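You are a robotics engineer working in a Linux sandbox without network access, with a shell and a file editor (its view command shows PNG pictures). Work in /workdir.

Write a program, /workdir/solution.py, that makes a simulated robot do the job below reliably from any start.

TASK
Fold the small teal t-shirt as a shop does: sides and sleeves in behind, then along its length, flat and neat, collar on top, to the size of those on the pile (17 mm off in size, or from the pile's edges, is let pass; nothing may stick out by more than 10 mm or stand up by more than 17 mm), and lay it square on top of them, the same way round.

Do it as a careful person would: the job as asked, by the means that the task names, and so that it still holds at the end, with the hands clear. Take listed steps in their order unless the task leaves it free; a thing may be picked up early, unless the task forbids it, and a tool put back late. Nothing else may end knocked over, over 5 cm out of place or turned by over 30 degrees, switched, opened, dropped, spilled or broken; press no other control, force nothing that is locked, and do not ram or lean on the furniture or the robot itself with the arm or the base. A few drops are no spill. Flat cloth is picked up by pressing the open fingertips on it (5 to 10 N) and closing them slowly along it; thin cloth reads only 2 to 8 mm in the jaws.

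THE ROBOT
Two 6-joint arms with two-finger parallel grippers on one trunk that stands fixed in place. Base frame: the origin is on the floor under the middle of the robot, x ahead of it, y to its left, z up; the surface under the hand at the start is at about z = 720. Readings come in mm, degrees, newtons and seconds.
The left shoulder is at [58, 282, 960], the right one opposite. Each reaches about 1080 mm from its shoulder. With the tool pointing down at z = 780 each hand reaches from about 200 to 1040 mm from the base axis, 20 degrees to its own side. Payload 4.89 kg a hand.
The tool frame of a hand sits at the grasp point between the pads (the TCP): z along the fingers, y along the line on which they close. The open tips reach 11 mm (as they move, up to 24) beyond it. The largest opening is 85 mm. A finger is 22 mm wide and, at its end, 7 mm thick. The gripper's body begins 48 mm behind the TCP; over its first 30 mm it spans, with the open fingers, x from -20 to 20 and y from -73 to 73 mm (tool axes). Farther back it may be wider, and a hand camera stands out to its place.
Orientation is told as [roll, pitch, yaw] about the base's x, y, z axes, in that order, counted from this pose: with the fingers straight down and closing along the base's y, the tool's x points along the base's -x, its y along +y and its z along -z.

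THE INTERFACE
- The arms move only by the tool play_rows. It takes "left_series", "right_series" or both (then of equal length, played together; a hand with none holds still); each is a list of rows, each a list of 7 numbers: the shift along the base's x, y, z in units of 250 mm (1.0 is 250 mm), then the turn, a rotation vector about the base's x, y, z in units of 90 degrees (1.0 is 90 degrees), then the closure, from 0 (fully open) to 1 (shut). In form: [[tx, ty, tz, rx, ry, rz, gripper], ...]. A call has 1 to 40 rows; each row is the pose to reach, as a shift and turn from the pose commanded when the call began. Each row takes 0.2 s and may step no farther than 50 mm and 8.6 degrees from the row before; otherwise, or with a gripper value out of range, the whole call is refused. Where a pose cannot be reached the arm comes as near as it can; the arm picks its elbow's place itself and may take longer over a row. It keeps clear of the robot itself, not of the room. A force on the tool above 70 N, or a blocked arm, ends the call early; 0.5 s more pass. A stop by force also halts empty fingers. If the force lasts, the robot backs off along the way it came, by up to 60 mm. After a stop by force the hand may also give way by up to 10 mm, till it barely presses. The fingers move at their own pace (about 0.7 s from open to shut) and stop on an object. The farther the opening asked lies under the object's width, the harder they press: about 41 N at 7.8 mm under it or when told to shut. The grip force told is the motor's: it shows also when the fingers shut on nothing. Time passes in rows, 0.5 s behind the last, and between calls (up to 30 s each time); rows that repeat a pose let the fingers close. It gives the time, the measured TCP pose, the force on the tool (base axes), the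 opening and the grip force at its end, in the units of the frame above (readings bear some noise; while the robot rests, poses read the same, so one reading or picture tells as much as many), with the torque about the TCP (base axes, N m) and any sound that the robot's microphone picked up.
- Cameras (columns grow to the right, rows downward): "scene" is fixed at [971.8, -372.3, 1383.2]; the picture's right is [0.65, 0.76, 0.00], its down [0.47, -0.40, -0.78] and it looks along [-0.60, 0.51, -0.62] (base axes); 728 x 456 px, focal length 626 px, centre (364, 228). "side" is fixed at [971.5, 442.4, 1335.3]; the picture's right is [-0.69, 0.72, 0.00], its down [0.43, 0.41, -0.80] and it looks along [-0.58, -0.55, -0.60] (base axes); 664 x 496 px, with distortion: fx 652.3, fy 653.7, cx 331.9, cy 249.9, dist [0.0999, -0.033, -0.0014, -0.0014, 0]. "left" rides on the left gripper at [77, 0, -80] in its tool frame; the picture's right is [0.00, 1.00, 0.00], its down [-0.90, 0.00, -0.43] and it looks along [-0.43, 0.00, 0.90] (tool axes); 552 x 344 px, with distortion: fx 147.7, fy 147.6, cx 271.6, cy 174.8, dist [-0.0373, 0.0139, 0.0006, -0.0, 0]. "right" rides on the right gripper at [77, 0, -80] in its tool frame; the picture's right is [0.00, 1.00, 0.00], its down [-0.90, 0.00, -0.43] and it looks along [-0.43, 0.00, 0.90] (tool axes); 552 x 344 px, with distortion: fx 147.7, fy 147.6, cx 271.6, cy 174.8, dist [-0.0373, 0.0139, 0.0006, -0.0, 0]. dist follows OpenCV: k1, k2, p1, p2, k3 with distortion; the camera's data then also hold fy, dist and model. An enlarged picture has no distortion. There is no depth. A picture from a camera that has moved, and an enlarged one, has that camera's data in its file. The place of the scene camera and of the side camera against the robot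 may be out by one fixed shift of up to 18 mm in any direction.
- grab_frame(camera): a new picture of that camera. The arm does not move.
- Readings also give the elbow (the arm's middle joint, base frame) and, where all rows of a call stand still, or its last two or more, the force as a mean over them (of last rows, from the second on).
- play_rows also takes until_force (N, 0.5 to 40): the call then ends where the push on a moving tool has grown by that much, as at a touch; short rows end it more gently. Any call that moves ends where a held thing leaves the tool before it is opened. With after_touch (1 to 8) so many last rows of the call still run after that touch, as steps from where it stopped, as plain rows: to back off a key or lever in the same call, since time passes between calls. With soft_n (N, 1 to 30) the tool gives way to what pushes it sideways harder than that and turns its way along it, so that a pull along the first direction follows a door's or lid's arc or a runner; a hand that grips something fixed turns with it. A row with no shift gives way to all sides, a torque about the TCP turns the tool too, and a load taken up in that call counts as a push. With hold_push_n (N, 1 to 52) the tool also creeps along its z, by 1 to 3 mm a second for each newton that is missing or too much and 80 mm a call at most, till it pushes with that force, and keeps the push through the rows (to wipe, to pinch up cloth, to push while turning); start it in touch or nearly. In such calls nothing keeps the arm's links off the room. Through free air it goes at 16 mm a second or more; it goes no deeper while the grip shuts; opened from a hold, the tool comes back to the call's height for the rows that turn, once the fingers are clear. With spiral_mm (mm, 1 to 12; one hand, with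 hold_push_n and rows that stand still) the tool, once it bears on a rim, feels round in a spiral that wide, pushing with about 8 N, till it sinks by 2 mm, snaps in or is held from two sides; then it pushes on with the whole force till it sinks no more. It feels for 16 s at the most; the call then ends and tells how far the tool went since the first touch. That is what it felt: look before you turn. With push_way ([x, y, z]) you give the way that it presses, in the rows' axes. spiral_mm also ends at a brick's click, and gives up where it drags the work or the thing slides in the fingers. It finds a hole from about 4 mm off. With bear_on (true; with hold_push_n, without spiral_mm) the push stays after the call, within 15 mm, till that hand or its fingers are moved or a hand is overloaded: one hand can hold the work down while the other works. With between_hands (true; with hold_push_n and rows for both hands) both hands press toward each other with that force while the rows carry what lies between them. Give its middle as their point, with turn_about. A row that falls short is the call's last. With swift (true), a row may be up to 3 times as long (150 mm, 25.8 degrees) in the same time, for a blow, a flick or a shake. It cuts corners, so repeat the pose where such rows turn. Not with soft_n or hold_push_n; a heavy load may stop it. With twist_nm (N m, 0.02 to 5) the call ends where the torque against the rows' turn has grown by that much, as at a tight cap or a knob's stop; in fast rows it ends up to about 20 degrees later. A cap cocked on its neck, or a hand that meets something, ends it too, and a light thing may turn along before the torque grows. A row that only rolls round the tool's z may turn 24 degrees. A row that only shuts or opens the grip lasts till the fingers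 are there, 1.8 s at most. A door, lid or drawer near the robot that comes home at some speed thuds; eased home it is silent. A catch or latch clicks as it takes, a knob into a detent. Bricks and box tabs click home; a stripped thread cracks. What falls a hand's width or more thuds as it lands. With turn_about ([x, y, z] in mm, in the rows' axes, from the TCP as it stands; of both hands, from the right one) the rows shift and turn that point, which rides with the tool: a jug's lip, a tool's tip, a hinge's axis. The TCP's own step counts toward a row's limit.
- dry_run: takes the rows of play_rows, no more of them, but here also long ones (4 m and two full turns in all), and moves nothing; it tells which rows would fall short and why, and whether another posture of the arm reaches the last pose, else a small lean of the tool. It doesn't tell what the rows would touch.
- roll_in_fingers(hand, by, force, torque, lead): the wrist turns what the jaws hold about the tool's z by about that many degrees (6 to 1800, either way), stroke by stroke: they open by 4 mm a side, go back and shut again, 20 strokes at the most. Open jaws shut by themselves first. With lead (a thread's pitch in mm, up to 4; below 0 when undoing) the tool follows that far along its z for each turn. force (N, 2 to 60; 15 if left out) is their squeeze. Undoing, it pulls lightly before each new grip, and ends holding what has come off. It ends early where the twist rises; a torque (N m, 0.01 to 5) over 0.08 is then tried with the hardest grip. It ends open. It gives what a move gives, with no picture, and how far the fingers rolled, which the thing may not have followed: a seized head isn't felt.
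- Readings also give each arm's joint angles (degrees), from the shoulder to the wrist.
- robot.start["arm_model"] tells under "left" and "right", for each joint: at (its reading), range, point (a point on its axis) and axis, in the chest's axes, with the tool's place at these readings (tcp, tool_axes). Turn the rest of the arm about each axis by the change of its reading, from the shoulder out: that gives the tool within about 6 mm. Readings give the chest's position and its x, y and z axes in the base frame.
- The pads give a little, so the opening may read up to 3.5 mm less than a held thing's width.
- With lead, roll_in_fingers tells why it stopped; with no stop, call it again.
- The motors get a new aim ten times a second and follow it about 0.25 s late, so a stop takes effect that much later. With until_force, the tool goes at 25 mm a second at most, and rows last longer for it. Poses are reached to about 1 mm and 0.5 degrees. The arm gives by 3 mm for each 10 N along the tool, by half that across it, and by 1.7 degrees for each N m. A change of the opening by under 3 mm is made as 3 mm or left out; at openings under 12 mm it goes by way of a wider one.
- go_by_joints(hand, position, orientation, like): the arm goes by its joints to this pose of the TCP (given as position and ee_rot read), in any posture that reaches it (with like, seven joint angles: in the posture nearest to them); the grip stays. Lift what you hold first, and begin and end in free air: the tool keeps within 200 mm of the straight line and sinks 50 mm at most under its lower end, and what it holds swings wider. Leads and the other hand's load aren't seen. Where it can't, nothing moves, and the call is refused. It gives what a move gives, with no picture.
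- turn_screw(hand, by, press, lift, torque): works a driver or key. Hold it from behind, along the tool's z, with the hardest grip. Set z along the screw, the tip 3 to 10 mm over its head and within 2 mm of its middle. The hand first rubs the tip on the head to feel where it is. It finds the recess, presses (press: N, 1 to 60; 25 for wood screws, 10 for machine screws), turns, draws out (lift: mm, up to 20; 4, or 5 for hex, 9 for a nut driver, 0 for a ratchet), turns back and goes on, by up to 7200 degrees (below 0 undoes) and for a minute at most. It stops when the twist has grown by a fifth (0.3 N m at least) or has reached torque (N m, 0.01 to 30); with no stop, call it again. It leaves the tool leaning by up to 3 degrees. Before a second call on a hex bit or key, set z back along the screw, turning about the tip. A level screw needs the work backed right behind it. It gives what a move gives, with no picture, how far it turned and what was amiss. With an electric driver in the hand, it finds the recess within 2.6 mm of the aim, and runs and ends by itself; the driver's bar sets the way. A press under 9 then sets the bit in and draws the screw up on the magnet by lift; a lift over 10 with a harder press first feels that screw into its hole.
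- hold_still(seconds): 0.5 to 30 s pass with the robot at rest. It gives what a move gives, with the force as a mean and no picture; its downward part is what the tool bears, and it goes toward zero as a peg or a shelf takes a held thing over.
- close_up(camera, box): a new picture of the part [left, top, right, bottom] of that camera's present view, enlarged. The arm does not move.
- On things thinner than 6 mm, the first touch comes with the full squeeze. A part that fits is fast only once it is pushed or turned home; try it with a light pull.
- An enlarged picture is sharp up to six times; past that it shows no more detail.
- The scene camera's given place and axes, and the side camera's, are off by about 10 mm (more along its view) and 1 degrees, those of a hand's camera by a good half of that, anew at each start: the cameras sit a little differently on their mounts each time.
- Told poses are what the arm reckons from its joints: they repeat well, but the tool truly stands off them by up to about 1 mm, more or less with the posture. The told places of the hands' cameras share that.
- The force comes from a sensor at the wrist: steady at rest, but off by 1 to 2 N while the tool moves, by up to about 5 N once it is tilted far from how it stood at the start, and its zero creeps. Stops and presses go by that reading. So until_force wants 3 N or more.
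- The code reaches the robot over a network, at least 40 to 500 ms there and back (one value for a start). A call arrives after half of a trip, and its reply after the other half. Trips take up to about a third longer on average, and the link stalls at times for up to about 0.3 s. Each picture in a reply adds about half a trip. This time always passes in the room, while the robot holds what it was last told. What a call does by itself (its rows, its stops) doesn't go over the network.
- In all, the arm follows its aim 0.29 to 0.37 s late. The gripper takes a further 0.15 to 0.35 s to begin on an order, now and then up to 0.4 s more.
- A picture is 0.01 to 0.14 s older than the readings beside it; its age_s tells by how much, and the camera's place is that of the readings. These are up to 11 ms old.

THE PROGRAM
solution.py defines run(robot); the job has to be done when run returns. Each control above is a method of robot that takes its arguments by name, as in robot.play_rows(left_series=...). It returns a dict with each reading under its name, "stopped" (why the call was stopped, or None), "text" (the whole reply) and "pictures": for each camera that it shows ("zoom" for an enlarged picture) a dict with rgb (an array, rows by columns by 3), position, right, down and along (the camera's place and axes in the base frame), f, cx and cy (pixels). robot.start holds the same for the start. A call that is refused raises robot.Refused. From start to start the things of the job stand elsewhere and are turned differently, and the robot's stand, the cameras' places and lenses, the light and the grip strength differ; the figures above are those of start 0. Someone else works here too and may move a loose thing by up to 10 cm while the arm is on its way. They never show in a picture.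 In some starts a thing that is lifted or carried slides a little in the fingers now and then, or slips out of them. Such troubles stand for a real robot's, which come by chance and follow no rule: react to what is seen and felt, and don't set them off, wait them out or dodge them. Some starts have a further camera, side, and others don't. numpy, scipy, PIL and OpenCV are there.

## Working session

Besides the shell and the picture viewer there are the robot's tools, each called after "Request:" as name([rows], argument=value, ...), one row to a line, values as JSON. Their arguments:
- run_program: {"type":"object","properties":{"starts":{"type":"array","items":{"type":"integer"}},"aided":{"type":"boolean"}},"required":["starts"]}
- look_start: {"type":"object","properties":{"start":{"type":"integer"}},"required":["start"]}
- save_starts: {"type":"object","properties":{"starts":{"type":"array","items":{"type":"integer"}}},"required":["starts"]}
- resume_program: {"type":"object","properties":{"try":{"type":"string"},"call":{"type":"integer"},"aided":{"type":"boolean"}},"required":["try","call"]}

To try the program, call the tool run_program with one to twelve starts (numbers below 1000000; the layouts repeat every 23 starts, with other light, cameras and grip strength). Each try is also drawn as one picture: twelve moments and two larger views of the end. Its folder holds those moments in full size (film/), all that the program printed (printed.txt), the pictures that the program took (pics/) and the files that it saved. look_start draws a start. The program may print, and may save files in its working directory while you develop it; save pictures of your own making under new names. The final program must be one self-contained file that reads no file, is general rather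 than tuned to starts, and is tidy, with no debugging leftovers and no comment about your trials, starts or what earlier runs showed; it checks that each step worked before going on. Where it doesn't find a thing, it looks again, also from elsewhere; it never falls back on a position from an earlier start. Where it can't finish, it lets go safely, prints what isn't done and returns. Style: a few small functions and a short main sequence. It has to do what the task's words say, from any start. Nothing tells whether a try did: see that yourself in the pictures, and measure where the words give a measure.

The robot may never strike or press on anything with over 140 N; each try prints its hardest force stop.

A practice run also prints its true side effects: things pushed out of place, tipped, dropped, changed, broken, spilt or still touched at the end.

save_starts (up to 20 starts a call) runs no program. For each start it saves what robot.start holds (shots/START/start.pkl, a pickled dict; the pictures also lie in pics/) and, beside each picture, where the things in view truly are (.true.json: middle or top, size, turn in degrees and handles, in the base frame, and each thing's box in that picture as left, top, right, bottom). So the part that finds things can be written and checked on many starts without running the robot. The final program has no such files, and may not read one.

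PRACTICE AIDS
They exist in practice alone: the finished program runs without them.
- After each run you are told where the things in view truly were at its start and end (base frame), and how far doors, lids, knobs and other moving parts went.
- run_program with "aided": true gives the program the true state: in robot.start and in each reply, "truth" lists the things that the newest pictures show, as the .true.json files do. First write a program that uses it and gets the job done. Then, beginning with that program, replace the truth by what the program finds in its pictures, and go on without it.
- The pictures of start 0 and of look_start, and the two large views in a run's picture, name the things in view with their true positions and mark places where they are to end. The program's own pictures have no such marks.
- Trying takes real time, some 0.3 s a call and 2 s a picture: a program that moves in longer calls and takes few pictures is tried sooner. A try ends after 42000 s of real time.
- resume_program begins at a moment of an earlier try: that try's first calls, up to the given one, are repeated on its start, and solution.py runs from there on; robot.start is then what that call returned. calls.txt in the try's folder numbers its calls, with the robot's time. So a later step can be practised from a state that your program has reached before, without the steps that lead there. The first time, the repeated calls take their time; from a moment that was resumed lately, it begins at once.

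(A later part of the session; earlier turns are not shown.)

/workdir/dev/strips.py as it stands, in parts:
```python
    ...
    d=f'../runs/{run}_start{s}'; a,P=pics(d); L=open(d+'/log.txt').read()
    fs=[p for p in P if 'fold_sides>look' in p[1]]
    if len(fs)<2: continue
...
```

```bash
cd /workdir/dev && cat ../runs/024_start59/log.txt | cut -c1-240 | sed -n 25,220p
```

```text
   = pile_height 61.826739112655986
17 [132s t=30.0] survey>look_at_pile>view_from>approach l[251 385 299 0 0 0] F[0.4 0.0 1.1] w85.1 r[225 -288 380 0 0 0] F[0.0 0.0 -0.2] w85.1  
18 close_up right survey>look_at_pile>view_from
   = look_at_pile Box(centre=([ 224.38, -327.67]), axis=([0.85, 0.52]), length=(228.16279702258367), width=(187.67186293596313))
FRAME [[580.4, 183.7, 720.0], 0.0, {"left": [-3.91, 1.27, 5.79, 0.32, 0.06, 0.01], "right": [-0.43, -5.53, -11.71, 0.28, -0.88, -0.67]}]
   = survey (([183., -86.]), Box(centre=([ 224.38, -413.67]), axis=([0.85, 0.52]), length=(228.16279702258367), width=(187.67186293596313)), (61.826739112655986))
   = hem_place (380, -70)
19 [148s t=34.2] fold>spread>look>view_from>approach l[182 -86 331 0 0 0] F[0.2 0.2 1.1] w85.1 r[250 -385 300 0 0 0] F[0.0 -0.1 -0.1] w85.1  
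      T [[221, -102, 1], [195, -40, 1], [178, -2, 5], [260, -175, 1]] neck [219, 21, 1] open 0.24 top 793.0
20 close_up left fold>spread>look>view_from
21 [170s t=39.8] spread>open_up>take_heap>pinch>approach l[189 22 109 -68 3 -7] F[0.4 -0.9 0.8] w44.5 r[268 -175 109 112 -3 7] F[-0.1 -0.2 0.5] w45.2  
22 [260s t=41.7] open_up>take_heap>pinch>touch_down l[189 22 -1 -68 3 -7] F[0.3 -0.7 1.2] w44.5 r[269 -175 0 112 -3 7] F[0.6 -0.2 3.0] w45.2  
      T [[221, -102, 1], [195, -40, 1], [179, -2, 1], [260, -174, 1]] neck [220, 25, 1] open 0.24 top 791.0
23 [349s t=42.8] open_up>take_heap>pinch>touch_down l[189 22 -2 -68 3 -7] F[0.3 -0.5 1.9] w44.5 r[269 -175 0 112 -3 7] F[0.4 -0.2 5.5] w45.6  
24 [441s t=43.9] open_up>take_heap>pinch>touch_down l[189 22 -2 -68 3 -7] F[0.2 -0.4 4.8] w44.8  
      T [[221, -102, 1], [195, -40, 1], [179, -2, 1], [260, -174, 1]] neck [220, 25, 1] open 0.24 top 790.0
   = touch_down {'left': 4.0, 'right': 4.7}
25 [1058s t=50.2] fold>spread>open_up>take_heap>pinch l[188 22 13 -68 3 -7] F[0.3 0.1 0.6] w5.7 r[268 -175 14 112 -3 7] F[-0.2 -0.2 -0.1] w6.1  
      T [[221, -102, 1], [194, -40, 1], [180, 0, 6], [267, -168, 13]] neck [207, 25, 4] open 0.21 top 792.0
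26 [1319s t=53.8] spread>open_up>hang_and_lay l[-1 107 450 -90 0 0] F[0.0 0.2 0.4] w5.7 r[0 -106 450 90 0 0] F[0.1 -0.3 -0.7] w6.1  
      T [[-41, -170, 200], [-9, 57, 89], [25, 93, 292], [3, -100, 446]] neck [10, 103, 429] open 0.16 top 1203.0
27 [1541s t=57.5] fold>spread>open_up>hang_and_lay l[0 143 450 -90 0 0] F[-0.4 -1.1 0.6] w5.7 r[0 -143 450 90 0 0] F[0.0 1.4 -0.3] w6.1 stopped in row 15 (left hand): the force on the tool changed 
      T [[-23, -172, 186], [4, 81, 89], [26, 127, 292], [2, -138, 445]] neck [3, 124, 441] open 0.12 top 1201.0
28 dry every row is in reach
      T [[-18, -173, 186], [5, 81, 88], [25, 127, 292], [2, -138, 445]] neck [3, 124, 441] open 0.11 top 1201.0
29 [1823s t=63.6] spread>open_up>hang_and_lay l[399 140 7 -90 2 -2] F[0.3 -1.7 0.7] w5.7 r[399 -141 8 90 22 19] F[-1.5 0.9 0.1] w5.7  
      T [[138, -207, 5], [18, 80, 11], [229, 116, 1], [404, -135, 6]] neck [398, 120, 1] open 0.74 top 760.0
30 [1950s t=66.3] fold>spread>open_up>let_go l[434 141 77 -90 10 -3] F[0.6 -0.9 0.4] w44.5  
      T [[139, -207, 4], [19, 80, 12], [230, 116, 1], [405, -135, 7]] neck [413, 97, 2] open 0.76 top 762.0
31 [2118s t=70.2] spread>open_up>look>view_from>approach l[230 170 385 0 0 0] F[0.1 0.1 1.3] w85.1  
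32 close_up left fold>spread>open_up>look>view_from
33 [2246s t=73.3] fold>spread>open_up>pinch>approach l[240 174 109 0 0 0] F[0.5 0.1 1.6] w40.3  
34 close_up left spread>open_up>pinch>seen_closely
   = seen_closely Grip(edge=([241., 183.]), outward=([0., 1.]), yaw=0, lean=([0., 0.]))
35 [2345s t=75.6] spread>open_up>pinch>touch_down l[241 175 2 0 0 -1] F[-0.5 -0.3 8.1] w40.7  
      T [[139, -207, 4], [19, 80, 11], [230, 117, 1], [405, -135, 7]] neck [413, 97, 2] open 0.76 top 762.0
   = touch_down {'left': 6.5}
36 [2458s t=77.9] fold>spread>open_up>pinch l[241 175 16 0 0 0] F[-0.3 -0.6 1.1] w1.9  
      T [[143, -196, 5], [24, 90, 11], [231, 128, 1], [405, -135, 7]] neck [413, 97, 2] open 0.74 top 762.0
37 [2731s t=82.7] open_up>lay_out>hang_and_lay l[0 185 450 -90 0 0] F[0.4 -0.5 -0.2] w1.5 r[1 -186 450 90 0 0] F[-0.1 0.8 -0.5] w5.7  
      T [[-39, -116, 187], [-31, 180, 201], [48, 207, 377], [3, -182, 441]] neck [35, 7, 323] open 0.17 top 1199.0
38 [2842s t=84.8] fold>spread>open_up>lay_out>hang_and_lay l[0 198 450 -90 0 0] F[-0.1 -2.1 0.4] w1.5 r[1 -199 450 90 0 0] F[-0.3 2.3 -0.3] w5.7 stopped in row 7 (left hand): the force on the tool changed  
      T [[-30, -110, 198], [-39, 166, 206], [48, 218, 376], [4, -195, 441]] neck [32, 7, 338] open 0.16 top 1200.0
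39 dry every row is in reach
      T [[-29, -109, 198], [-39, 166, 206], [47, 219, 376], [4, -194, 441]] neck [32, 7, 338] open 0.16 top 1200.0
40 [3055s t=90.7] open_up>lay_out>hang_and_lay l[399 196 8 -90 1 -1] F[-0.1 -1.4 1.7] w1.5 r[399 -197 8 90 17 14] F[-1.4 1.0 0.2] w5.7  
      T [[146, -120, 12], [154, 183, 10], [341, 234, 1], [406, -191, 1]] neck [296, -2, 2] open 0.62 top 759.0
41 [3135s t=94.2] fold>spread>open_up>lay_out>let_go l[433 196 158 -90 12 -1] F[0.0 -0.1 0.4] w31.5 r[434 -196 158 90 27 18] F[-1.5 -0.8 -0.6] w32.3  
      T [[158, -119, 12], [152, 188, 8], [343, 239, 1], [414, -196, 1]] neck [297, 7, 2] open 0.66 top 745.0
42 [3151s t=100.5] fold>spread>look>view_from>approach l[219 0 385 0 0 0] F[-0.1 0.1 1.1] w84.7 r[250 -385 300 0 0 0] F[0.2 0.2 0.2] w85.1  
43 close_up left fold>spread>look>view_from
   = hem_corners {'left': ([150., 186.]), 'right': ([ 154., -120.])}
44 [3169s t=106.7] fold>spread>turn_by_hem>pinch>approach l[250 385 300 0 0 0] F[0.5 -0.3 0.3] w84.7 r[154 176 109 91 4 37] F[-0.8 -2.1 -0.3] w31.9  
45 close_up right spread>turn_by_hem>pinch>seen_closely
   = seen_closely Grip(edge=([150.21, 170.  ]), outward=([-1.  , -0.01]), yaw=90, lean=([0., 0.]))
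46 [3190s t=109.0] spread>turn_by_hem>pinch>touch_down r[155 176 2 91 5 38] F[-0.7 -1.7 3.2] w32.3  
      T [[158, -119, 12], [153, 188, 8], [343, 239, 1], [414, -196, 1]] neck [297, 7, 2] open 0.66 top 745.0
   = touch_down {'right': 3.5}
47 [3266s t=111.9] fold>spread>turn_by_hem>pinch r[154 176 17 91 5 38] F[-0.2 -1.6 -0.8] w2.3  
      T [[153, -119, 12], [154, 184, 23], [330, 246, 1], [416, -192, 1]] neck [291, 10, 2] open 0.65 top 751.0
48 [3436s t=117.7] fold>spread>turn_by_hem r[382 -97 120 6 27 15] F[-1.8 -0.6 -0.8] w2.3  
      T [[155, -123, 12], [391, -96, 125], [394, 211, 1], [416, -192, 1]] neck [291, 9, 1] open 0.42 top 854.0
49 [3553s t=121.4] fold>spread>turn_by_hem>view_from>approach l[165 -61 167 79 0 0] F[0.6 -0.1 0.7] w36.9  ['left hand out of reach, approached as far as the arm can: row 13 (row 13: the arm would meet the other arm; short by 18.0 mm and 3.
50 close_up left fold>spread>turn_by_hem>view_from
      T [[155, -123, 12], [391, -96, 125], [394, 211, 1], [416, -192, 1]] neck [291, 9, 1] open 0.42 top 855.0
51 [3640s t=123.7] fold>spread>turn_by_hem>pinch>approach l[165 -60 166 79 0 0] F[0.7 0.3 0.5] w31.9  ['left hand out of reach, approached as far as the arm can: row 3 (row 3: the arm would meet the other arm; short by 37.0 mm and 6.0 degre
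      T [[155, -123, 12], [391, -96, 125], [394, 211, 1], [416, -192, 1]] neck [291, 9, 1] open 0.42 top 854.0
52 close_up left spread>turn_by_hem>pinch>seen_closely
   = seen_closely Grip(edge=([ 148.79, -109.  ]), outward=([-1.  , -0.01]), yaw=90, lean=([0., 0.]))
53 [3687s t=125.1] spread>turn_by_hem>pinch>touch_down l[165 -62 164 79 0 0] F[0.7 0.2 0.7] w31.9  ['left hand out of reach, approached as far as the arm can: row 1 (row 1: the arm would meet the other arm; short by 37.0 mm and 3.0 degrees)
   = touch_down None
54 [3738s t=126.6] fold>spread>turn_by_hem>pinch>approach l[165 -62 164 79 0 0] F[1.5 -0.1 0.9] w31.9  ['left hand out of reach, approached as far as the arm can: row 3 (row 3: the arm would meet the other arm; short by 37.0 mm and 6.0 degr
55 close_up left spread>turn_by_hem>pinch>seen_closely
   = seen_closely Grip(edge=([ 148.79, -109.  ]), outward=([-1.  , -0.01]), yaw=90, lean=([0., 0.]))
56 [3786s t=128.1] spread>turn_by_hem>pinch>touch_down l[165 -62 164 79 0 0] F[0.6 0.2 1.0] w31.9  ['left hand out of reach, approached as far as the arm can: row 1 (row 1: the arm would meet the other arm; short by 39.0 mm and 3.0 degrees)
   = touch_down None
57 [3876s t=130.4] fold>spread>turn_by_hem>pinch>approach l[165 -62 164 79 0 0] F[0.9 0.0 0.7] w33.8  ['left hand out of reach, approached as far as the arm can: row 3 (row 3: the arm would meet the other arm; short by 37.0 mm and 6.0 degre
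58 close_up left spread>turn_by_hem>pinch>seen_closely
   = seen_closely Grip(edge=([ 148.79, -109.  ]), outward=([-1.  , -0.01]), yaw=90, lean=([0., 0.]))
59 [3932s t=131.9] spread>turn_by_hem>pinch>touch_down l[165 -62 164 79 0 0] F[1.1 -0.1 0.9] w33.8  ['left hand out of reach, approached as far as the arm can: row 1 (row 1: the arm would meet the other arm; short by 39.0 mm and 3.0 degrees
   = touch_down None
PRINT Beginning anew: the cloth could not be pinched
60 [3994s t=133.8] fold>withdraw r[382 -97 120 6 27 15] F[-1.8 -0.9 -0.7] w40.3  
      T [[155, -123, 12], [389, -141, 30], [396, 209, 1], [416, -192, 1]] neck [291, 9, 2] open 0.43 top 767.0
61 [4003s t=137.1] fold>withdraw l[249 385 299 0 0 0] F[0.3 -1.0 1.4] w85.1 r[249 -385 300 0 0 0] F[0.0 0.5 -0.3] w85.1  
62 [4013s t=140.6] fold>look>view_from>approach l[220 0 385 0 0 0] F[-0.1 -0.6 -0.1] w85.1 r[249 -385 300 0 0 0] F[0.0 0.2 0.0] w85.1  
63 close_up left fold>look>view_from
   = hem_place (380, -70)
64 [4024s t=144.0] fold>spread>look>view_from>approach l[343 -4 330 0 11 -3] F[-0.1 -1.2 0.1] w85.1 r[249 -385 300 0 0 0] F[0.1 0.2 0.1] w85.1  
65 close_up left fold>spread>look>view_from
66 [4037s t=148.3] spread>open_up>take_heap>pinch>approach l[391 187 108 -85 2 -8] F[0.0 -0.8 1.5] w45.2 r[429 -176 108 50 23 36] F[-2.0 -1.8 -0.7] w45.2  
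67 [4072s t=150.2] open_up>take_heap>pinch>touch_down l[391 186 0 -85 1 -8] F[0.1 0.0 4.0] w45.2 r[429 -176 1 50 24 36] F[-2.8 -2.1 2.7] w45.2  
      T [[155, -123, 12], [389, -141, 29], [396, 208, 1], [416, -193, 1]] neck [291, 9, 2] open 0.43 top 766.0
68 [4108s t=151.3] open_up>take_heap>pinch>touch_down l[391 186 0 -85 1 -8] F[0.7 -0.1 5.3] w45.2  
   = touch_down {'left': 3.8, 'right': 3.5999999999999996}
69 [4360s t=157.7] fold>spread>open_up>take_heap>pinch l[391 187 13 -85 1 -8] F[0.9 -0.3 0.8] w4.9 r[428 -176 15 50 23 36] F[-1.6 -1.5 -0.5] w4.6  
      T [[157, -124, 12], [394, -146, 31], [391, 204, 14], [416, -197, 29]] neck [296, 7, 2] open 0.42 top 766.0
70 [4556s t=162.5] spread>open_up>hang_and_lay l[0 182 450 -90 0 0] F[0.0 -0.1 1.1] w4.9 r[0 -182 450 90 0 0] F[-0.4 0.2 -0.3] w4.2  
      T [[-9, -158, 149], [-23, 143, 157], [1, 199, 453], [2, -196, 471]] neck [30, -1, 326] open 0.19 top 1198.0
71 [4732s t=167.2] fold>spread>open_up>hang_and_lay l[1 232 449 -90 0 0] F[0.4 -2.1 1.5] w4.9 r[1 -232 450 90 0 0] F[-0.2 2.6 0.0] w4.2 stopped in row 20 (left hand): the force on the tool changed 
      T [[11, -163, 173], [-1, 132, 171], [2, 248, 452], [2, -246, 471]] neck [6, -7, 374] open 0.14 top 1197.0
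72 dry every row is in reach
      T [[11, -163, 174], [1, 131, 171], [2, 248, 452], [2, -246, 471]] neck [7, -7, 375] open 0.14 top 1198.0
73 [4949s t=173.0] spread>open_up>hang_and_lay l[399 229 9 -90 1 0] F[0.5 -1.7 0.6] w4.9 r[399 -230 8 90 14 12] F[-1.3 0.9 0.4] w4.2  
      T [[122, -186, 3], [111, 131, 10], [400, 246, 12], [396, -248, 28]] neck [328, -8, 2] open 0.72 top 757.0
74 [5042s t=175.7] fold>spread>open_up>let_go l[433 230 78 -90 9 0] F[-0.3 -1.0 -0.2] w44.1  
      T [[117, -188, 3], [122, 132, 9], [405, 211, 1], [396, -248, 28]] neck [327, -22, 2] open 0.72 top 757.0
75 [5165s t=179.6] spread>open_up>look>view_from>approach l[229 260 386 0 0 0] F[0.9 -0.2 0.0] w85.1  
76 close_up left fold>spread>open_up>look>view_from
77 [5305s t=183.8] fold>spread>open_up>pinch>approach l[229 129 110 0 0 0] F[0.6 0.1 0.7] w39.9  
78 close_up left spread>open_up>pinch>seen_closely
   = seen_closely Grip(edge=([230., 134.]), outward=([0., 1.]), yaw=0, lean=([0., 0.]))
79 [5392s t=186.1] spread>open_up>pinch>touch_down l[228 126 1 0 0 0] F[1.1 0.4 2.7] w39.9  
80 [5438s t=187.2] spread>open_up>pinch>touch_down l[228 126 0 0 0 0] F[0.7 0.8 4.8] w40.3  
   = touch_down {'left': 4.1}
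81 [5551s t=189.3] fold>spread>open_up>pinch l[229 127 15 0 0 0] F[0.4 0.5 0.8] w3.4  
      T [[114, -173, 3], [128, 145, 10], [406, 216, 1], [396, -248, 28]] neck [327, -19, 2] open 0.7 top 757.0
82 [5842s t=193.3] open_up>lay_out>hang_and_lay l[-2 186 451 -90 0 0] F[0.5 -0.3 -0.1] w3.4 r[-1 -185 450 90 0 0] F[-0.2 0.4 0.0] w4.2  
      T [[-39, 3, 210], [39, 232, 389], [1, 179, 221], [1, -199, 471]] neck [-18, -62, 249] open 0.17 top 1198.0
83 [6080s t=196.8] fold>spread>open_up>lay_out>hang_and_lay l[-2 218 450 -90 0 0] F[0.6 -2.5 0.3] w3.4 r[0 -217 450 90 0 0] F[-0.2 2.3 0.0] w4.2 stopped in row 14 (left hand): the force on the tool changed 
      T [[-27, 7, 252], [19, 261, 378], [10, 175, 226], [1, -231, 471]] neck [1, -72, 266] open 0.16 top 1199.0
84 dry every row is in reach
      T [[-28, 7, 252], [20, 261, 378], [12, 175, 226], [1, -231, 471]] neck [0, -72, 265] open 0.16 top 1198.0
85 [6512s t=202.8] open_up>lay_out>hang_and_lay l[400 214 9 -90 1 0] F[-0.5 -2.1 2.3] w3.4 r[399 -215 8 90 15 13] F[-1.4 0.9 0.7] w4.2  
      T [[204, -2, 17], [333, 269, 5], [175, 180, 10], [396, -233, 28]] neck [219, -76, 2] open 0.57 top 757.0
86 [6618s t=207.0] fold>spread>open_up>lay_out>let_go l[434 215 158 -90 12 0] F[-0.1 0.2 0.4] w32.3 r[433 -215 157 90 25 17] F[-1.7 -0.9 -0.3] w31.9  
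      T [[205, -1, 17], [327, 268, 9], [174, 181, 10], [427, -231, 10]] neck [220, -73, 2] open 0.6 top 753.0
87 [6635s t=213.3] fold>spread>look>view_from>approach l[220 -1 385 0 0 0] F[0.5 0.0 0.8] w85.1 r[249 -385 300 0 0 0] F[-0.4 0.1 -0.1] w85.1  
88 close_up left fold>spread>look>view_from
   = hem_corners {'left': ([174., 190.]), 'right': ([ 234., -122.])}
89 [6656s t=220.4] fold>spread>turn_by_hem>pinch>approach l[250 384 300 0 0 0] F[0.7 0.3 0.8] w85.1 r[181 181 110 86 8 45] F[-1.0 -2.0 -0.3] w32.3  
90 close_up right spread>turn_by_hem>pinch>seen_closely
   = seen_closely Grip(edge=([176.02, 174.29]), outward=([-0.98, -0.19]), yaw=90, lean=([0., 0.]))
91 [6678s t=222.8] spread>turn_by_hem>pinch>touch_down r[180 180 2 86 10 46] F[-0.3 -3.2 4.5] w32.3  
      T [[205, -1, 17], [327, 268, 9], [175, 181, 10], [427, -231, 10]] neck [220, -73, 2] open 0.6 top 753.0
   = touch_down {'right': 4.8}
92 [6719s t=224.9] fold>spread>turn_by_hem>pinch r[180 181 16 86 10 46] F[-0.9 -2.4 -0.5] w2.3  
      T [[199, -1, 17], [325, 268, 9], [180, 181, 24], [429, -228, 10]] neck [217, -72, 2] open 0.6 top 754.0
93 [6804s t=229.7] fold>spread>turn_by_hem r[357 69 129 42 48 38] F[-2.6 -2.2 -0.9] w2.3  ['right hand out of reach, approached as far as the arm can: row 17 (row 17: joint 3 at its end (1 is at the shoulder); short by 5.0 mm and 1.0 degree
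      T [[263, -38, 25], [297, 226, 5], [359, 70, 139], [430, -228, 10]] neck [217, -71, 2] open 0.44 top 859.0
PRINT Not done: an arm was stopped while carrying the shirt
94 [6839s t=232.0] _run_code>withdraw r[200 0 60 42 48 38] F[-2.7 -2.2 -0.4] w2.3  
      T [[229, -79, 25], [176, 133, 4], [202, 1, 70], [450, -218, 10]] neck [213, -118, 2] open 0.48 top 790.0
95 [6863s t=233.9] _run_code>withdraw r[200 0 60 42 48 38] F[-2.8 -2.4 -0.4] w40.3  
      T [[229, -79, 24], [176, 133, 4], [181, 25, 50], [450, -218, 10]] neck [213, -119, 2] open 0.49 top 780.0
96 [6887s t=238.1] _run_code>withdraw l[250 384 300 0 0 0] F[0.4 -0.1 1.3] w85.1 r[250 -384 300 0 0 0] F[-0.3 -0.1 0.0] w85.1  
      T [[229, -79, 24], [176, 133, 4], [165, 44, 19], [450, -218, 10]] neck [213, -119, 2] open 0.5 top 770.0
```

```bash
cd /workdir/dev && cat ../runs/024_start61/log.txt | cut -c1-200 | grep -v -e close_up -e seen_closely | sed -n '/fold_side/,$p' | sed 's/fold>fold_sides>//; s/fold_sides>//'
```

```text
62 [4282s t=151.8] fold_side>fold_side>fold_edge>pinch>approach l[380 149 109 1 0 -8] F[0.4 0.0 0.8] w32.0 r[249 -385 300 0 0 -6] F[0.5 -0.6 0.4] w85.1  
64 [4304s t=153.8] fold_side>fold_edge>pinch>touch_down l[380 149 1 1 0 -2] F[0.3 -0.1 4.3] w32.3  
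      T [[432, 152, 2], [428, -157, 4], [71, -191, 3], [91, 214, 16]] neck [11, -17, 2] open 0.95 top 739.0
   = touch_down {'left': 3.5}
65 [4349s t=155.9] fold_side>fold_side>fold_edge>pinch l[379 135 16 1 0 -2] F[-0.4 -0.4 0.2] w1.9  
      T [[421, 154, 7], [428, -157, 3], [71, -191, 3], [91, 215, 17]] neck [12, -16, 2] open 0.94 top 746.0
66 [4396s t=157.7] fold_side>fold_edge>turn_over l[379 13 16 1 0 25] F[-0.9 1.7 0.4] w1.9  
      T [[426, 14, 14], [428, -157, 3], [71, -191, 3], [146, 190, 16]] neck [13, -13, 2] open 0.81 top 750.0
67 [4432s t=159.7] fold_side>fold_side>let_go l[379 -20 86 1 0 25] F[-0.5 1.6 -0.4] w28.2  
      T [[425, 15, 16], [428, -157, 3], [71, -191, 3], [146, 190, 16]] neck [13, -13, 2] open 0.82 top 750.0
68 [4440s t=163.2] fold_side>fold_side>look>view_from>approach l[218 -9 385 0 0 -6] F[0.0 0.4 0.2] w85.1 r[249 -385 300 0 0 -6] F[0.6 -0.6 0.4] w85.1  
70 [4454s t=167.1] fold_side>fold_side>fold_sleeve>pinch>approach l[148 192 109 1 0 -9] F[0.2 0.6 -0.2] w32.0 r[249 -385 300 0 0 -6] F[0.4 -0.5 0.5] w85.1  
72 [4483s t=169.0] fold_side>fold_sleeve>pinch>touch_down l[151 192 1 1 0 -3] F[0.1 -0.1 5.3] w32.3  
      T [[425, 15, 16], [428, -157, 3], [71, -191, 3], [143, 193, 12]] neck [13, -12, 2] open 0.82 top 749.0
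   = touch_down {'left': 5.5}
73 [4538s t=170.9] fold_side>fold_side>fold_sleeve>pinch l[152 182 16 1 0 -3] F[0.6 0.2 0.0] w2.6  
      T [[425, 15, 16], [428, -157, 3], [71, -191, 3], [142, 182, 25]] neck [13, -11, 2] open 0.82 top 749.0
74 [4600s t=173.1] fold_side>fold_sleeve>turn_over l[103 -14 24 1 0 0] F[0.0 0.1 -0.3] w2.6  
      T [[425, 12, 15], [428, -157, 3], [71, -191, 3], [94, -14, 33]] neck [13, -12, 2] open 0.73 top 757.0
75 grab_frame left fold_side>fold_side>fold_sleeve>wide_picture
76 [4637s t=174.2] fold_side>fold_side>fold_sleeve l[104 -51 24 1 0 0] F[0.0 0.8 0.3] w2.6  
      T [[425, 10, 16], [428, -157, 3], [71, -191, 3], [95, -51, 33]] neck [12, -13, 2] open 0.72 top 757.0
77 grab_frame left fold_side>fold_side>fold_sleeve>wide_picture
      T [[425, 10, 16], [428, -157, 3], [71, -191, 3], [95, -50, 34]] neck [12, -13, 2] open 0.72 top 757.0
78 [4707s t=176.3] fold_side>fold_side>fold_sleeve l[105 -56 24 1 -1 45] F[-0.9 2.1 0.3] w2.6  
      T [[425, 10, 16], [428, -157, 3], [71, -191, 3], [95, -64, 31]] neck [12, -13, 2] open 0.72 top 753.0
79 [4754s t=178.5] fold_side>fold_side>let_go l[106 -90 94 1 -1 45] F[-0.4 2.0 0.7] w28.5  
      T [[425, 11, 15], [428, -157, 3], [71, -191, 3], [102, -68, 16]] neck [12, -13, 2] open 0.72 top 753.0
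80 [4762s t=181.9] fold_side>fold_side>look>view_from>approach l[218 -9 385 0 0 -6] F[0.2 0.4 -0.2] w85.1 r[249 -386 300 0 0 -6] F[0.2 -0.4 0.4] w85.1  
   = bounds [87, 90, 91, 92, 90, 87]
   = body Box(centre=array([219.  , -10.18]), axis=array([-1.   , -0.024]), length=np.float64(441.0), width=np.float64(320.0)) right 82.6
82 [4776s t=186.7] fold_side>fold_side>fold_edge>pinch>approach l[249 386 300 0 0 0] F[0.2 0.2 0.1] w85.1 r[388 -162 110 1 6 3] F[-0.1 -0.6 0.3] w32.0  
84 [4795s t=188.6] fold_side>fold_edge>pinch>touch_down r[389 -163 1 1 4 2] F[0.0 -0.7 4.1] w32.0  
      T [[425, 11, 15], [428, -157, 4], [71, -191, 3], [102, -68, 16]] neck [12, -13, 2] open 0.72 top 753.0
   = touch_down {'right': 3.8}
85 [4844s t=190.5] fold_side>fold_side>fold_edge>pinch r[389 -149 16 1 5 3] F[0.2 -0.1 0.1] w2.6  
      T [[426, 12, 15], [423, -165, 7], [71, -191, 3], [102, -69, 16]] neck [12, -13, 2] open 0.71 top 753.0
86 [4991s t=196.0] fold_side>fold_edge>turn_over r[380 -19 16 1 32 4] F[-1.5 -0.3 0.1] w2.6  
      T [[427, 13, 16], [413, -38, 30], [111, -180, 3], [102, -67, 19]] neck [15, -16, 2] open 0.57 top 759.0
87 [5047s t=198.5] fold_side>fold_side>let_go r[379 15 86 1 37 9] F[-1.5 0.2 -0.1] w28.5  
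      T [[427, 13, 15], [421, -5, 24], [113, -179, 3], [102, -66, 19]] neck [15, -16, 2] open 0.57 top 752.0
88 [5059s t=202.1] fold_side>fold_side>look>view_from>approach l[249 386 300 0 0 0] F[0.2 -0.1 0.1] w85.1 r[218 -10 384 0 12 14] F[-0.4 -0.7 0.3] w85.1  
90 [5067s t=205.0] fold_side>fold_side>fold_sleeve>pinch>approach l[249 386 300 0 0 0] F[0.2 0.4 0.0] w85.1 r[149 -182 110 1 0 3] F[0.3 -0.5 0.6] w32.3  
92 [5090s t=206.9] fold_side>fold_sleeve>pinch>touch_down r[137 -194 2 1 0 4] F[-0.1 -1.0 7.3] w32.6  
      T [[427, 13, 15], [421, -5, 24], [113, -179, 1], [102, -66, 19]] neck [15, -17, 2] open 0.57 top 752.0
   = touch_down {'right': 6.7}
93 [5152s t=208.8] fold_side>fold_side>fold_sleeve>pinch r[137 -184 17 1 0 3] F[0.2 -0.6 0.2] w2.9  
      T [[427, 13, 15], [421, -8, 24], [113, -185, 4], [104, -68, 19]] neck [16, -18, 2] open 0.57 top 753.0
94 [5246s t=211.0] fold_side>fold_sleeve>turn_over r[81 -27 24 1 0 0] F[0.5 -0.5 0.9] w2.9  
      T [[427, 13, 15], [418, 4, 23], [63, -45, 15], [99, -68, 11]] neck [14, -17, 2] open 0.49 top 760.0
95 grab_frame right fold_side>fold_side>fold_sleeve>wide_picture
96 [5311s t=212.1] fold_side>fold_side>fold_sleeve r[81 -6 24 1 0 0] F[0.5 -0.5 0.5] w2.9  
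      T [[427, 13, 15], [418, 4, 23], [62, -24, 15], [99, -65, 11]] neck [12, -15, 2] open 0.48 top 759.0
97 grab_frame right fold_side>fold_side>fold_sleeve>wide_picture
98 [5448s t=214.5] fold_side>fold_side>fold_sleeve r[80 2 25 1 13 -26] F[0.3 0.2 0.2] w2.9  
      T [[427, 13, 15], [418, 4, 23], [62, -19, 19], [99, -65, 11]] neck [13, -15, 2] open 0.48 top 757.0
99 [5519s t=216.8] fold_side>fold_side>let_go r[80 35 94 1 17 -20] F[-0.4 -0.1 0.2] w27.5  
      T [[427, 13, 15], [418, 4, 23], [62, -24, 17], [99, -66, 10]] neck [13, -15, 2] open 0.48 top 757.0
100 [5528s t=220.6] fold_side>fold_side>look>view_from>approach l[249 386 300 0 0 0] F[0.5 0.1 0.2] w85.1 r[218 -11 385 0 12 14] F[-0.4 -0.3 0.1] w85.1  
   = bounds [85, 82, 79, 82, 78, 71]
102 [5540s t=224.7] fold>fold_length>pinch>approach l[431 56 109 -89 -7 -9] F[0.8 -0.7 0.7] w34.9 r[432 -45 110 62 10 44] F[-0.8 -0.4 0.3] w35.2  
105 [5567s t=226.8] fold>fold_length>pinch>touch_down l[430 56 2 -89 -7 -9] F[0.6 -0.7 5.8] w35.2 r[433 -45 5 62 11 44] F[0.8 -0.8 7.7] w35.2  
   = touch_down {'left': 5.1, 'right': 7.4}
106 [5638s t=228.9] fold>fold_length>pinch l[416 56 16 -89 -7 -9] F[0.4 -0.7 0.1] w3.5 r[419 -45 16 62 10 44] F[-1.1 -0.6 -0.2] w4.5  
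      T [[417, 11, 31], [415, 2, 28], [64, -24, 17], [101, -67, 10]] neck [15, -15, 2] open 0.48 top 759.0
107 [5770s t=232.4] fold>fold_length>turn_over l[89 44 26 -89 35 -8] F[0.3 0.9 -0.7] w3.5 r[94 -58 26 62 35 10] F[-1.0 1.2 0.9] w3.8  
      T [[76, 10, 45], [64, -31, 31], [64, -23, 16], [100, -66, 4]] neck [16, -13, 2] open 0.26 top 769.0
108 [5854s t=234.7] fold>fold_length>let_go l[56 43 96 -88 32 -8] F[0.4 1.4 -0.9] w27.5 r[59 -59 97 62 32 10] F[-1.1 0.4 0.3] w28.2  
      T [[48, 5, 6], [52, -22, 10], [63, -22, 10], [100, -67, 8]] neck [16, -13, 2] open 0.27 top 760.0
109 [5872s t=240.7] fold>fold_length>look>view_from>approach l[130 -5 301 0 0 -6] F[1.0 0.5 -0.1] w85.1 r[249 -386 300 0 0 -6] F[0.4 -0.5 -0.1] w85.1  
111 [5883s t=244.5] bring_in_reach>look_at_pile>view_from>approach l[249 386 300 0 0 0] F[0.3 0.0 0.3] w85.1 r[272 -323 381 0 0 0] F[-0.1 -0.6 0.0] w85.1  
   = look_at_pile Box(centre=([ 273.08, -362.62]), axis=([0.83, 0.55]), length=(227.65645371547404), width=(188.0590947124057))
   = hold -3 45 70 -13 66 0
113 [5894s t=248.2] bring_in_reach>slide_pile>approach l[248 386 300 0 6 -6] F[0.4 -0.2 -0.7] w85.1 r[272 -384 124 34 6 -6] F[0.0 -0.3 0.4] w85.1  
114 [5897s t=249.5] bring_in_reach>slide_pile r[272 -384 89 34 12 -6] F[0.0 0.2 0.5] w85.1  
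115 [5911s t=252.9] bring_in_reach>slide_pile r[272 -384 56 34 5 -8] F[-0.1 -0.4 0.6] w85.1 stopped in row 13 (right hand): the force on the tool change 
116 [5938s t=255.6] bring_in_reach>slide_pile r[274 -344 47 34 5 -7] F[0.4 -2.7 4.3] w84.8  
117 [5947s t=256.8] bring_in_reach>slide_pile r[273 -344 104 34 5 -8] F[0.5 -0.3 -0.2] w85.1  
118 [5956s t=259.5] slide_pile>look_at_pile>view_from>approach l[248 385 301 0 0 0] F[0.7 0.2 -0.3] w85.1 r[273 -281 379 0 0 0] F[0.1 -0.1 0.5] w85.1  
   = look_at_pile Box(centre=([ 276.76, -334.8 ]), axis=([0.88, 0.47]), length=(226.9417388094428), width=(188.00002541131107))
120 [5965s t=262.4] bring_in_reach>slide_pile>approach l[248 387 300 0 0 -3] F[0.4 0.2 -0.6] w85.1 r[279 -341 121 28 0 -3] F[0.5 -0.2 0.6] w85.1  
121 [5967s t=263.4] bring_in_reach>slide_pile r[279 -341 87 28 0 -3] F[0.1 -0.6 0.6] w85.1  
122 [5978s t=266.9] bring_in_reach>slide_pile r[279 -341 49 28 0 -1] F[-0.1 -0.7 0.7] w85.1 stopped in row 15 (right hand): the force on the tool change 
123 [5997s t=268.9] bring_in_reach>slide_pile r[275 -328 44 28 0 -1] F[0.8 -3.7 5.3] w86.4  
124 [6007s t=270.1] bring_in_reach>slide_pile r[274 -327 102 28 0 -1] F[0.1 -0.3 0.3] w85.1  
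125 [6015s t=272.7] slide_pile>look_at_pile>view_from>approach l[248 386 301 0 0 0] F[0.3 0.2 0.1] w85.1 r[272 -280 379 0 0 0] F[0.4 -0.5 0.8] w85.1  
   = look_at_pile Box(centre=([ 274.51, -324.65]), axis=([0.88, 0.47]), length=(227.0929326176937), width=(187.17579817328476))
   = packet Box(centre=array([119.68883996,  -6.3382005 ]), axis=array([0.99954296, 0.03023015]), length=np.float64(234.31453867196427), width=np.float64(174.16756350256324)) Box(centre=array([ 274.50
   = hold -3 45 41 -13 66 0
127 [6029s t=277.5] stack>stack>lift_packet>pinch>approach l[221 58 109 -88 -9 -13] F[1.1 -0.5 0.2] w41.3 r[226 -70 107 92 -8 -2] F[0.2 -0.8 0.1] w40.6  
128 [6068s t=279.3] stack>lift_packet>pinch>touch_down l[221 58 3 -88 -9 -13] F[1.0 -1.6 8.7] w41.9 r[227 -70 2 92 -9 -3] F[-0.3 -3.2 10.2] w41.9  
      T [[49, 5, 6], [52, -22, 10], [64, -22, 11], [100, -67, 8]] neck [16, -12, 2] open 0.27 top 756.0
   = touch_down {'left': 8.5, 'right': 10.1}
129 [6162s t=281.2] stack>stack>lift_packet>pinch l[221 58 16 -88 -9 -13] F[0.5 -1.5 0.7] w6.7 r[226 -70 14 92 -9 -3] F[0.4 0.0 1.0] w6.7  
      T [[60, 10, 7], [63, -17, 10], [74, -17, 11], [108, -64, 8]] neck [27, -5, 2] open 0.25 top 761.0
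130 [6285s t=284.2] stack>stack>lift_packet l[145 56 323 -89 0 -13] F[0.6 -0.8 -0.5] w6.7 r[151 -73 321 92 0 -3] F[0.5 0.2 0.0] w6.7  
      T [[129, 23, 159], [140, -50, 144], [133, -20, 148], [162, -58, 185]] neck [157, 3, 107] open 0.08 top 1067.0
131 [6656s t=292.8] stack>stack l[160 -309 83 -67 42 -10] F[1.2 0.9 -1.5] w6.7 r[221 -422 81 117 25 -7] F[-1.4 1.9 0.7] w6.1  
      T [[292, -284, 70], [363, -343, 67], [357, -312, 63], [335, -346, 82]] neck [368, -259, 64] open 0.29 top 827.0
      T [[292, -284, 70], [363, -343, 67], [357, -312, 63], [335, -346, 83]] neck [368, -259, 64] open 0.29 top 827.0
134 [6753s t=295.8] stack>stack>let_go l[129 -325 154 -68 42 -13] F[0.2 2.1 -0.7] w25.6 r[192 -439 151 117 25 -10] F[-0.7 0.4 0.1] w25.9  
      T [[279, -284, 72], [353, -347, 67], [348, -315, 63], [321, -344, 83]] neck [350, -258, 64] open 0.3 top 815.0
135 [6804s t=300.3] pat>pat l[156 -302 129 -63 19 -18] F[-0.3 0.1 -0.3] w11.5 r[227 -433 126 118 7 -13] F[-0.3 -0.2 -0.1] w12.2  
      T [[279, -284, 71], [353, -348, 67], [348, -315, 63], [320, -345, 83]] neck [350, -258, 64] open 0.3 top 814.0
136 [6848s t=304.7] pat>pat l[199 -279 129 -63 19 -18] F[0.3 0.0 -0.6] w11.5 r[270 -410 126 118 6 -14] F[0.1 0.1 0.5] w12.2  
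      T [[279, -284, 72], [352, -348, 67], [348, -316, 63], [319, -345, 83]] neck [349, -259, 64] open 0.3 top 813.0
137 [6884s t=309.3] pat>pat l[243 -255 129 -64 16 -15] F[0.7 -0.2 0.0] w11.5 r[314 -387 126 118 -2 -13] F[0.4 -0.2 0.2] w12.2  
      T [[280, -284, 71], [353, -348, 67], [348, -315, 63], [320, -346, 81]] neck [349, -260, 64] open 0.3 top 813.0
138 [6905s t=311.8] pat>pat l[287 -232 129 -64 16 -9] F[0.6 1.1 -1.2] w11.5 r[358 -364 125 118 0 -6] F[0.4 -0.9 0.1] w12.2  
139 [6909s t=313.9] pat>pat l[287 -173 214 -64 16 -9] F[-0.1 0.3 -0.2] w11.5 r[357 -304 211 118 0 -6] F[0.2 -0.6 0.7] w12.2  
140 [6924s t=321.5] pat>_stereo>view_from>approach l[248 385 301 0 0 0] F[0.6 -0.1 0.1] w84.8 r[325 -249 261 0 0 0] F[0.5 -1.0 0.3] w84.8  
142 [6931s t=323.9] pat>_stereo>view_from>approach l[249 386 301 0 0 -3] F[0.7 -0.1 0.2] w84.8 r[325 -329 262 0 0 -3] F[0.4 -0.8 0.2] w84.8  
144 [6936s t=326.0] pat>_stereo>view_from>approach l[248 386 302 0 0 0] F[0.0 0.1 0.6] w84.8 r[255 -289 261 0 0 0] F[0.2 -0.5 0.3] w84.8  
146 [6941s t=327.8] _run_code>pat l[248 386 301 0 0 -6] F[0.6 -0.1 0.3] w84.8 r[250 -385 298 0 0 -5] F[-0.2 -0.5 0.5] w84.8  
149 [6948s t=330.1] check_result>look>view_from>approach l[248 386 301 0 0 0] F[0.1 0.7 0.4] w84.8 r[274 -294 378 0 0 0] F[0.0 -0.8 0.4] w84.8  
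PRINT Not done: the shirt lies on the pile, but is off the pile's size or edges
151 [6954s t=332.2] _run_code>withdraw l[248 386 300 0 0 -6] F[1.0 -0.4 -0.3] w84.8 r[251 -385 298 0 0 -5] F[0.5 -0.2 0.3] w84.8  
```

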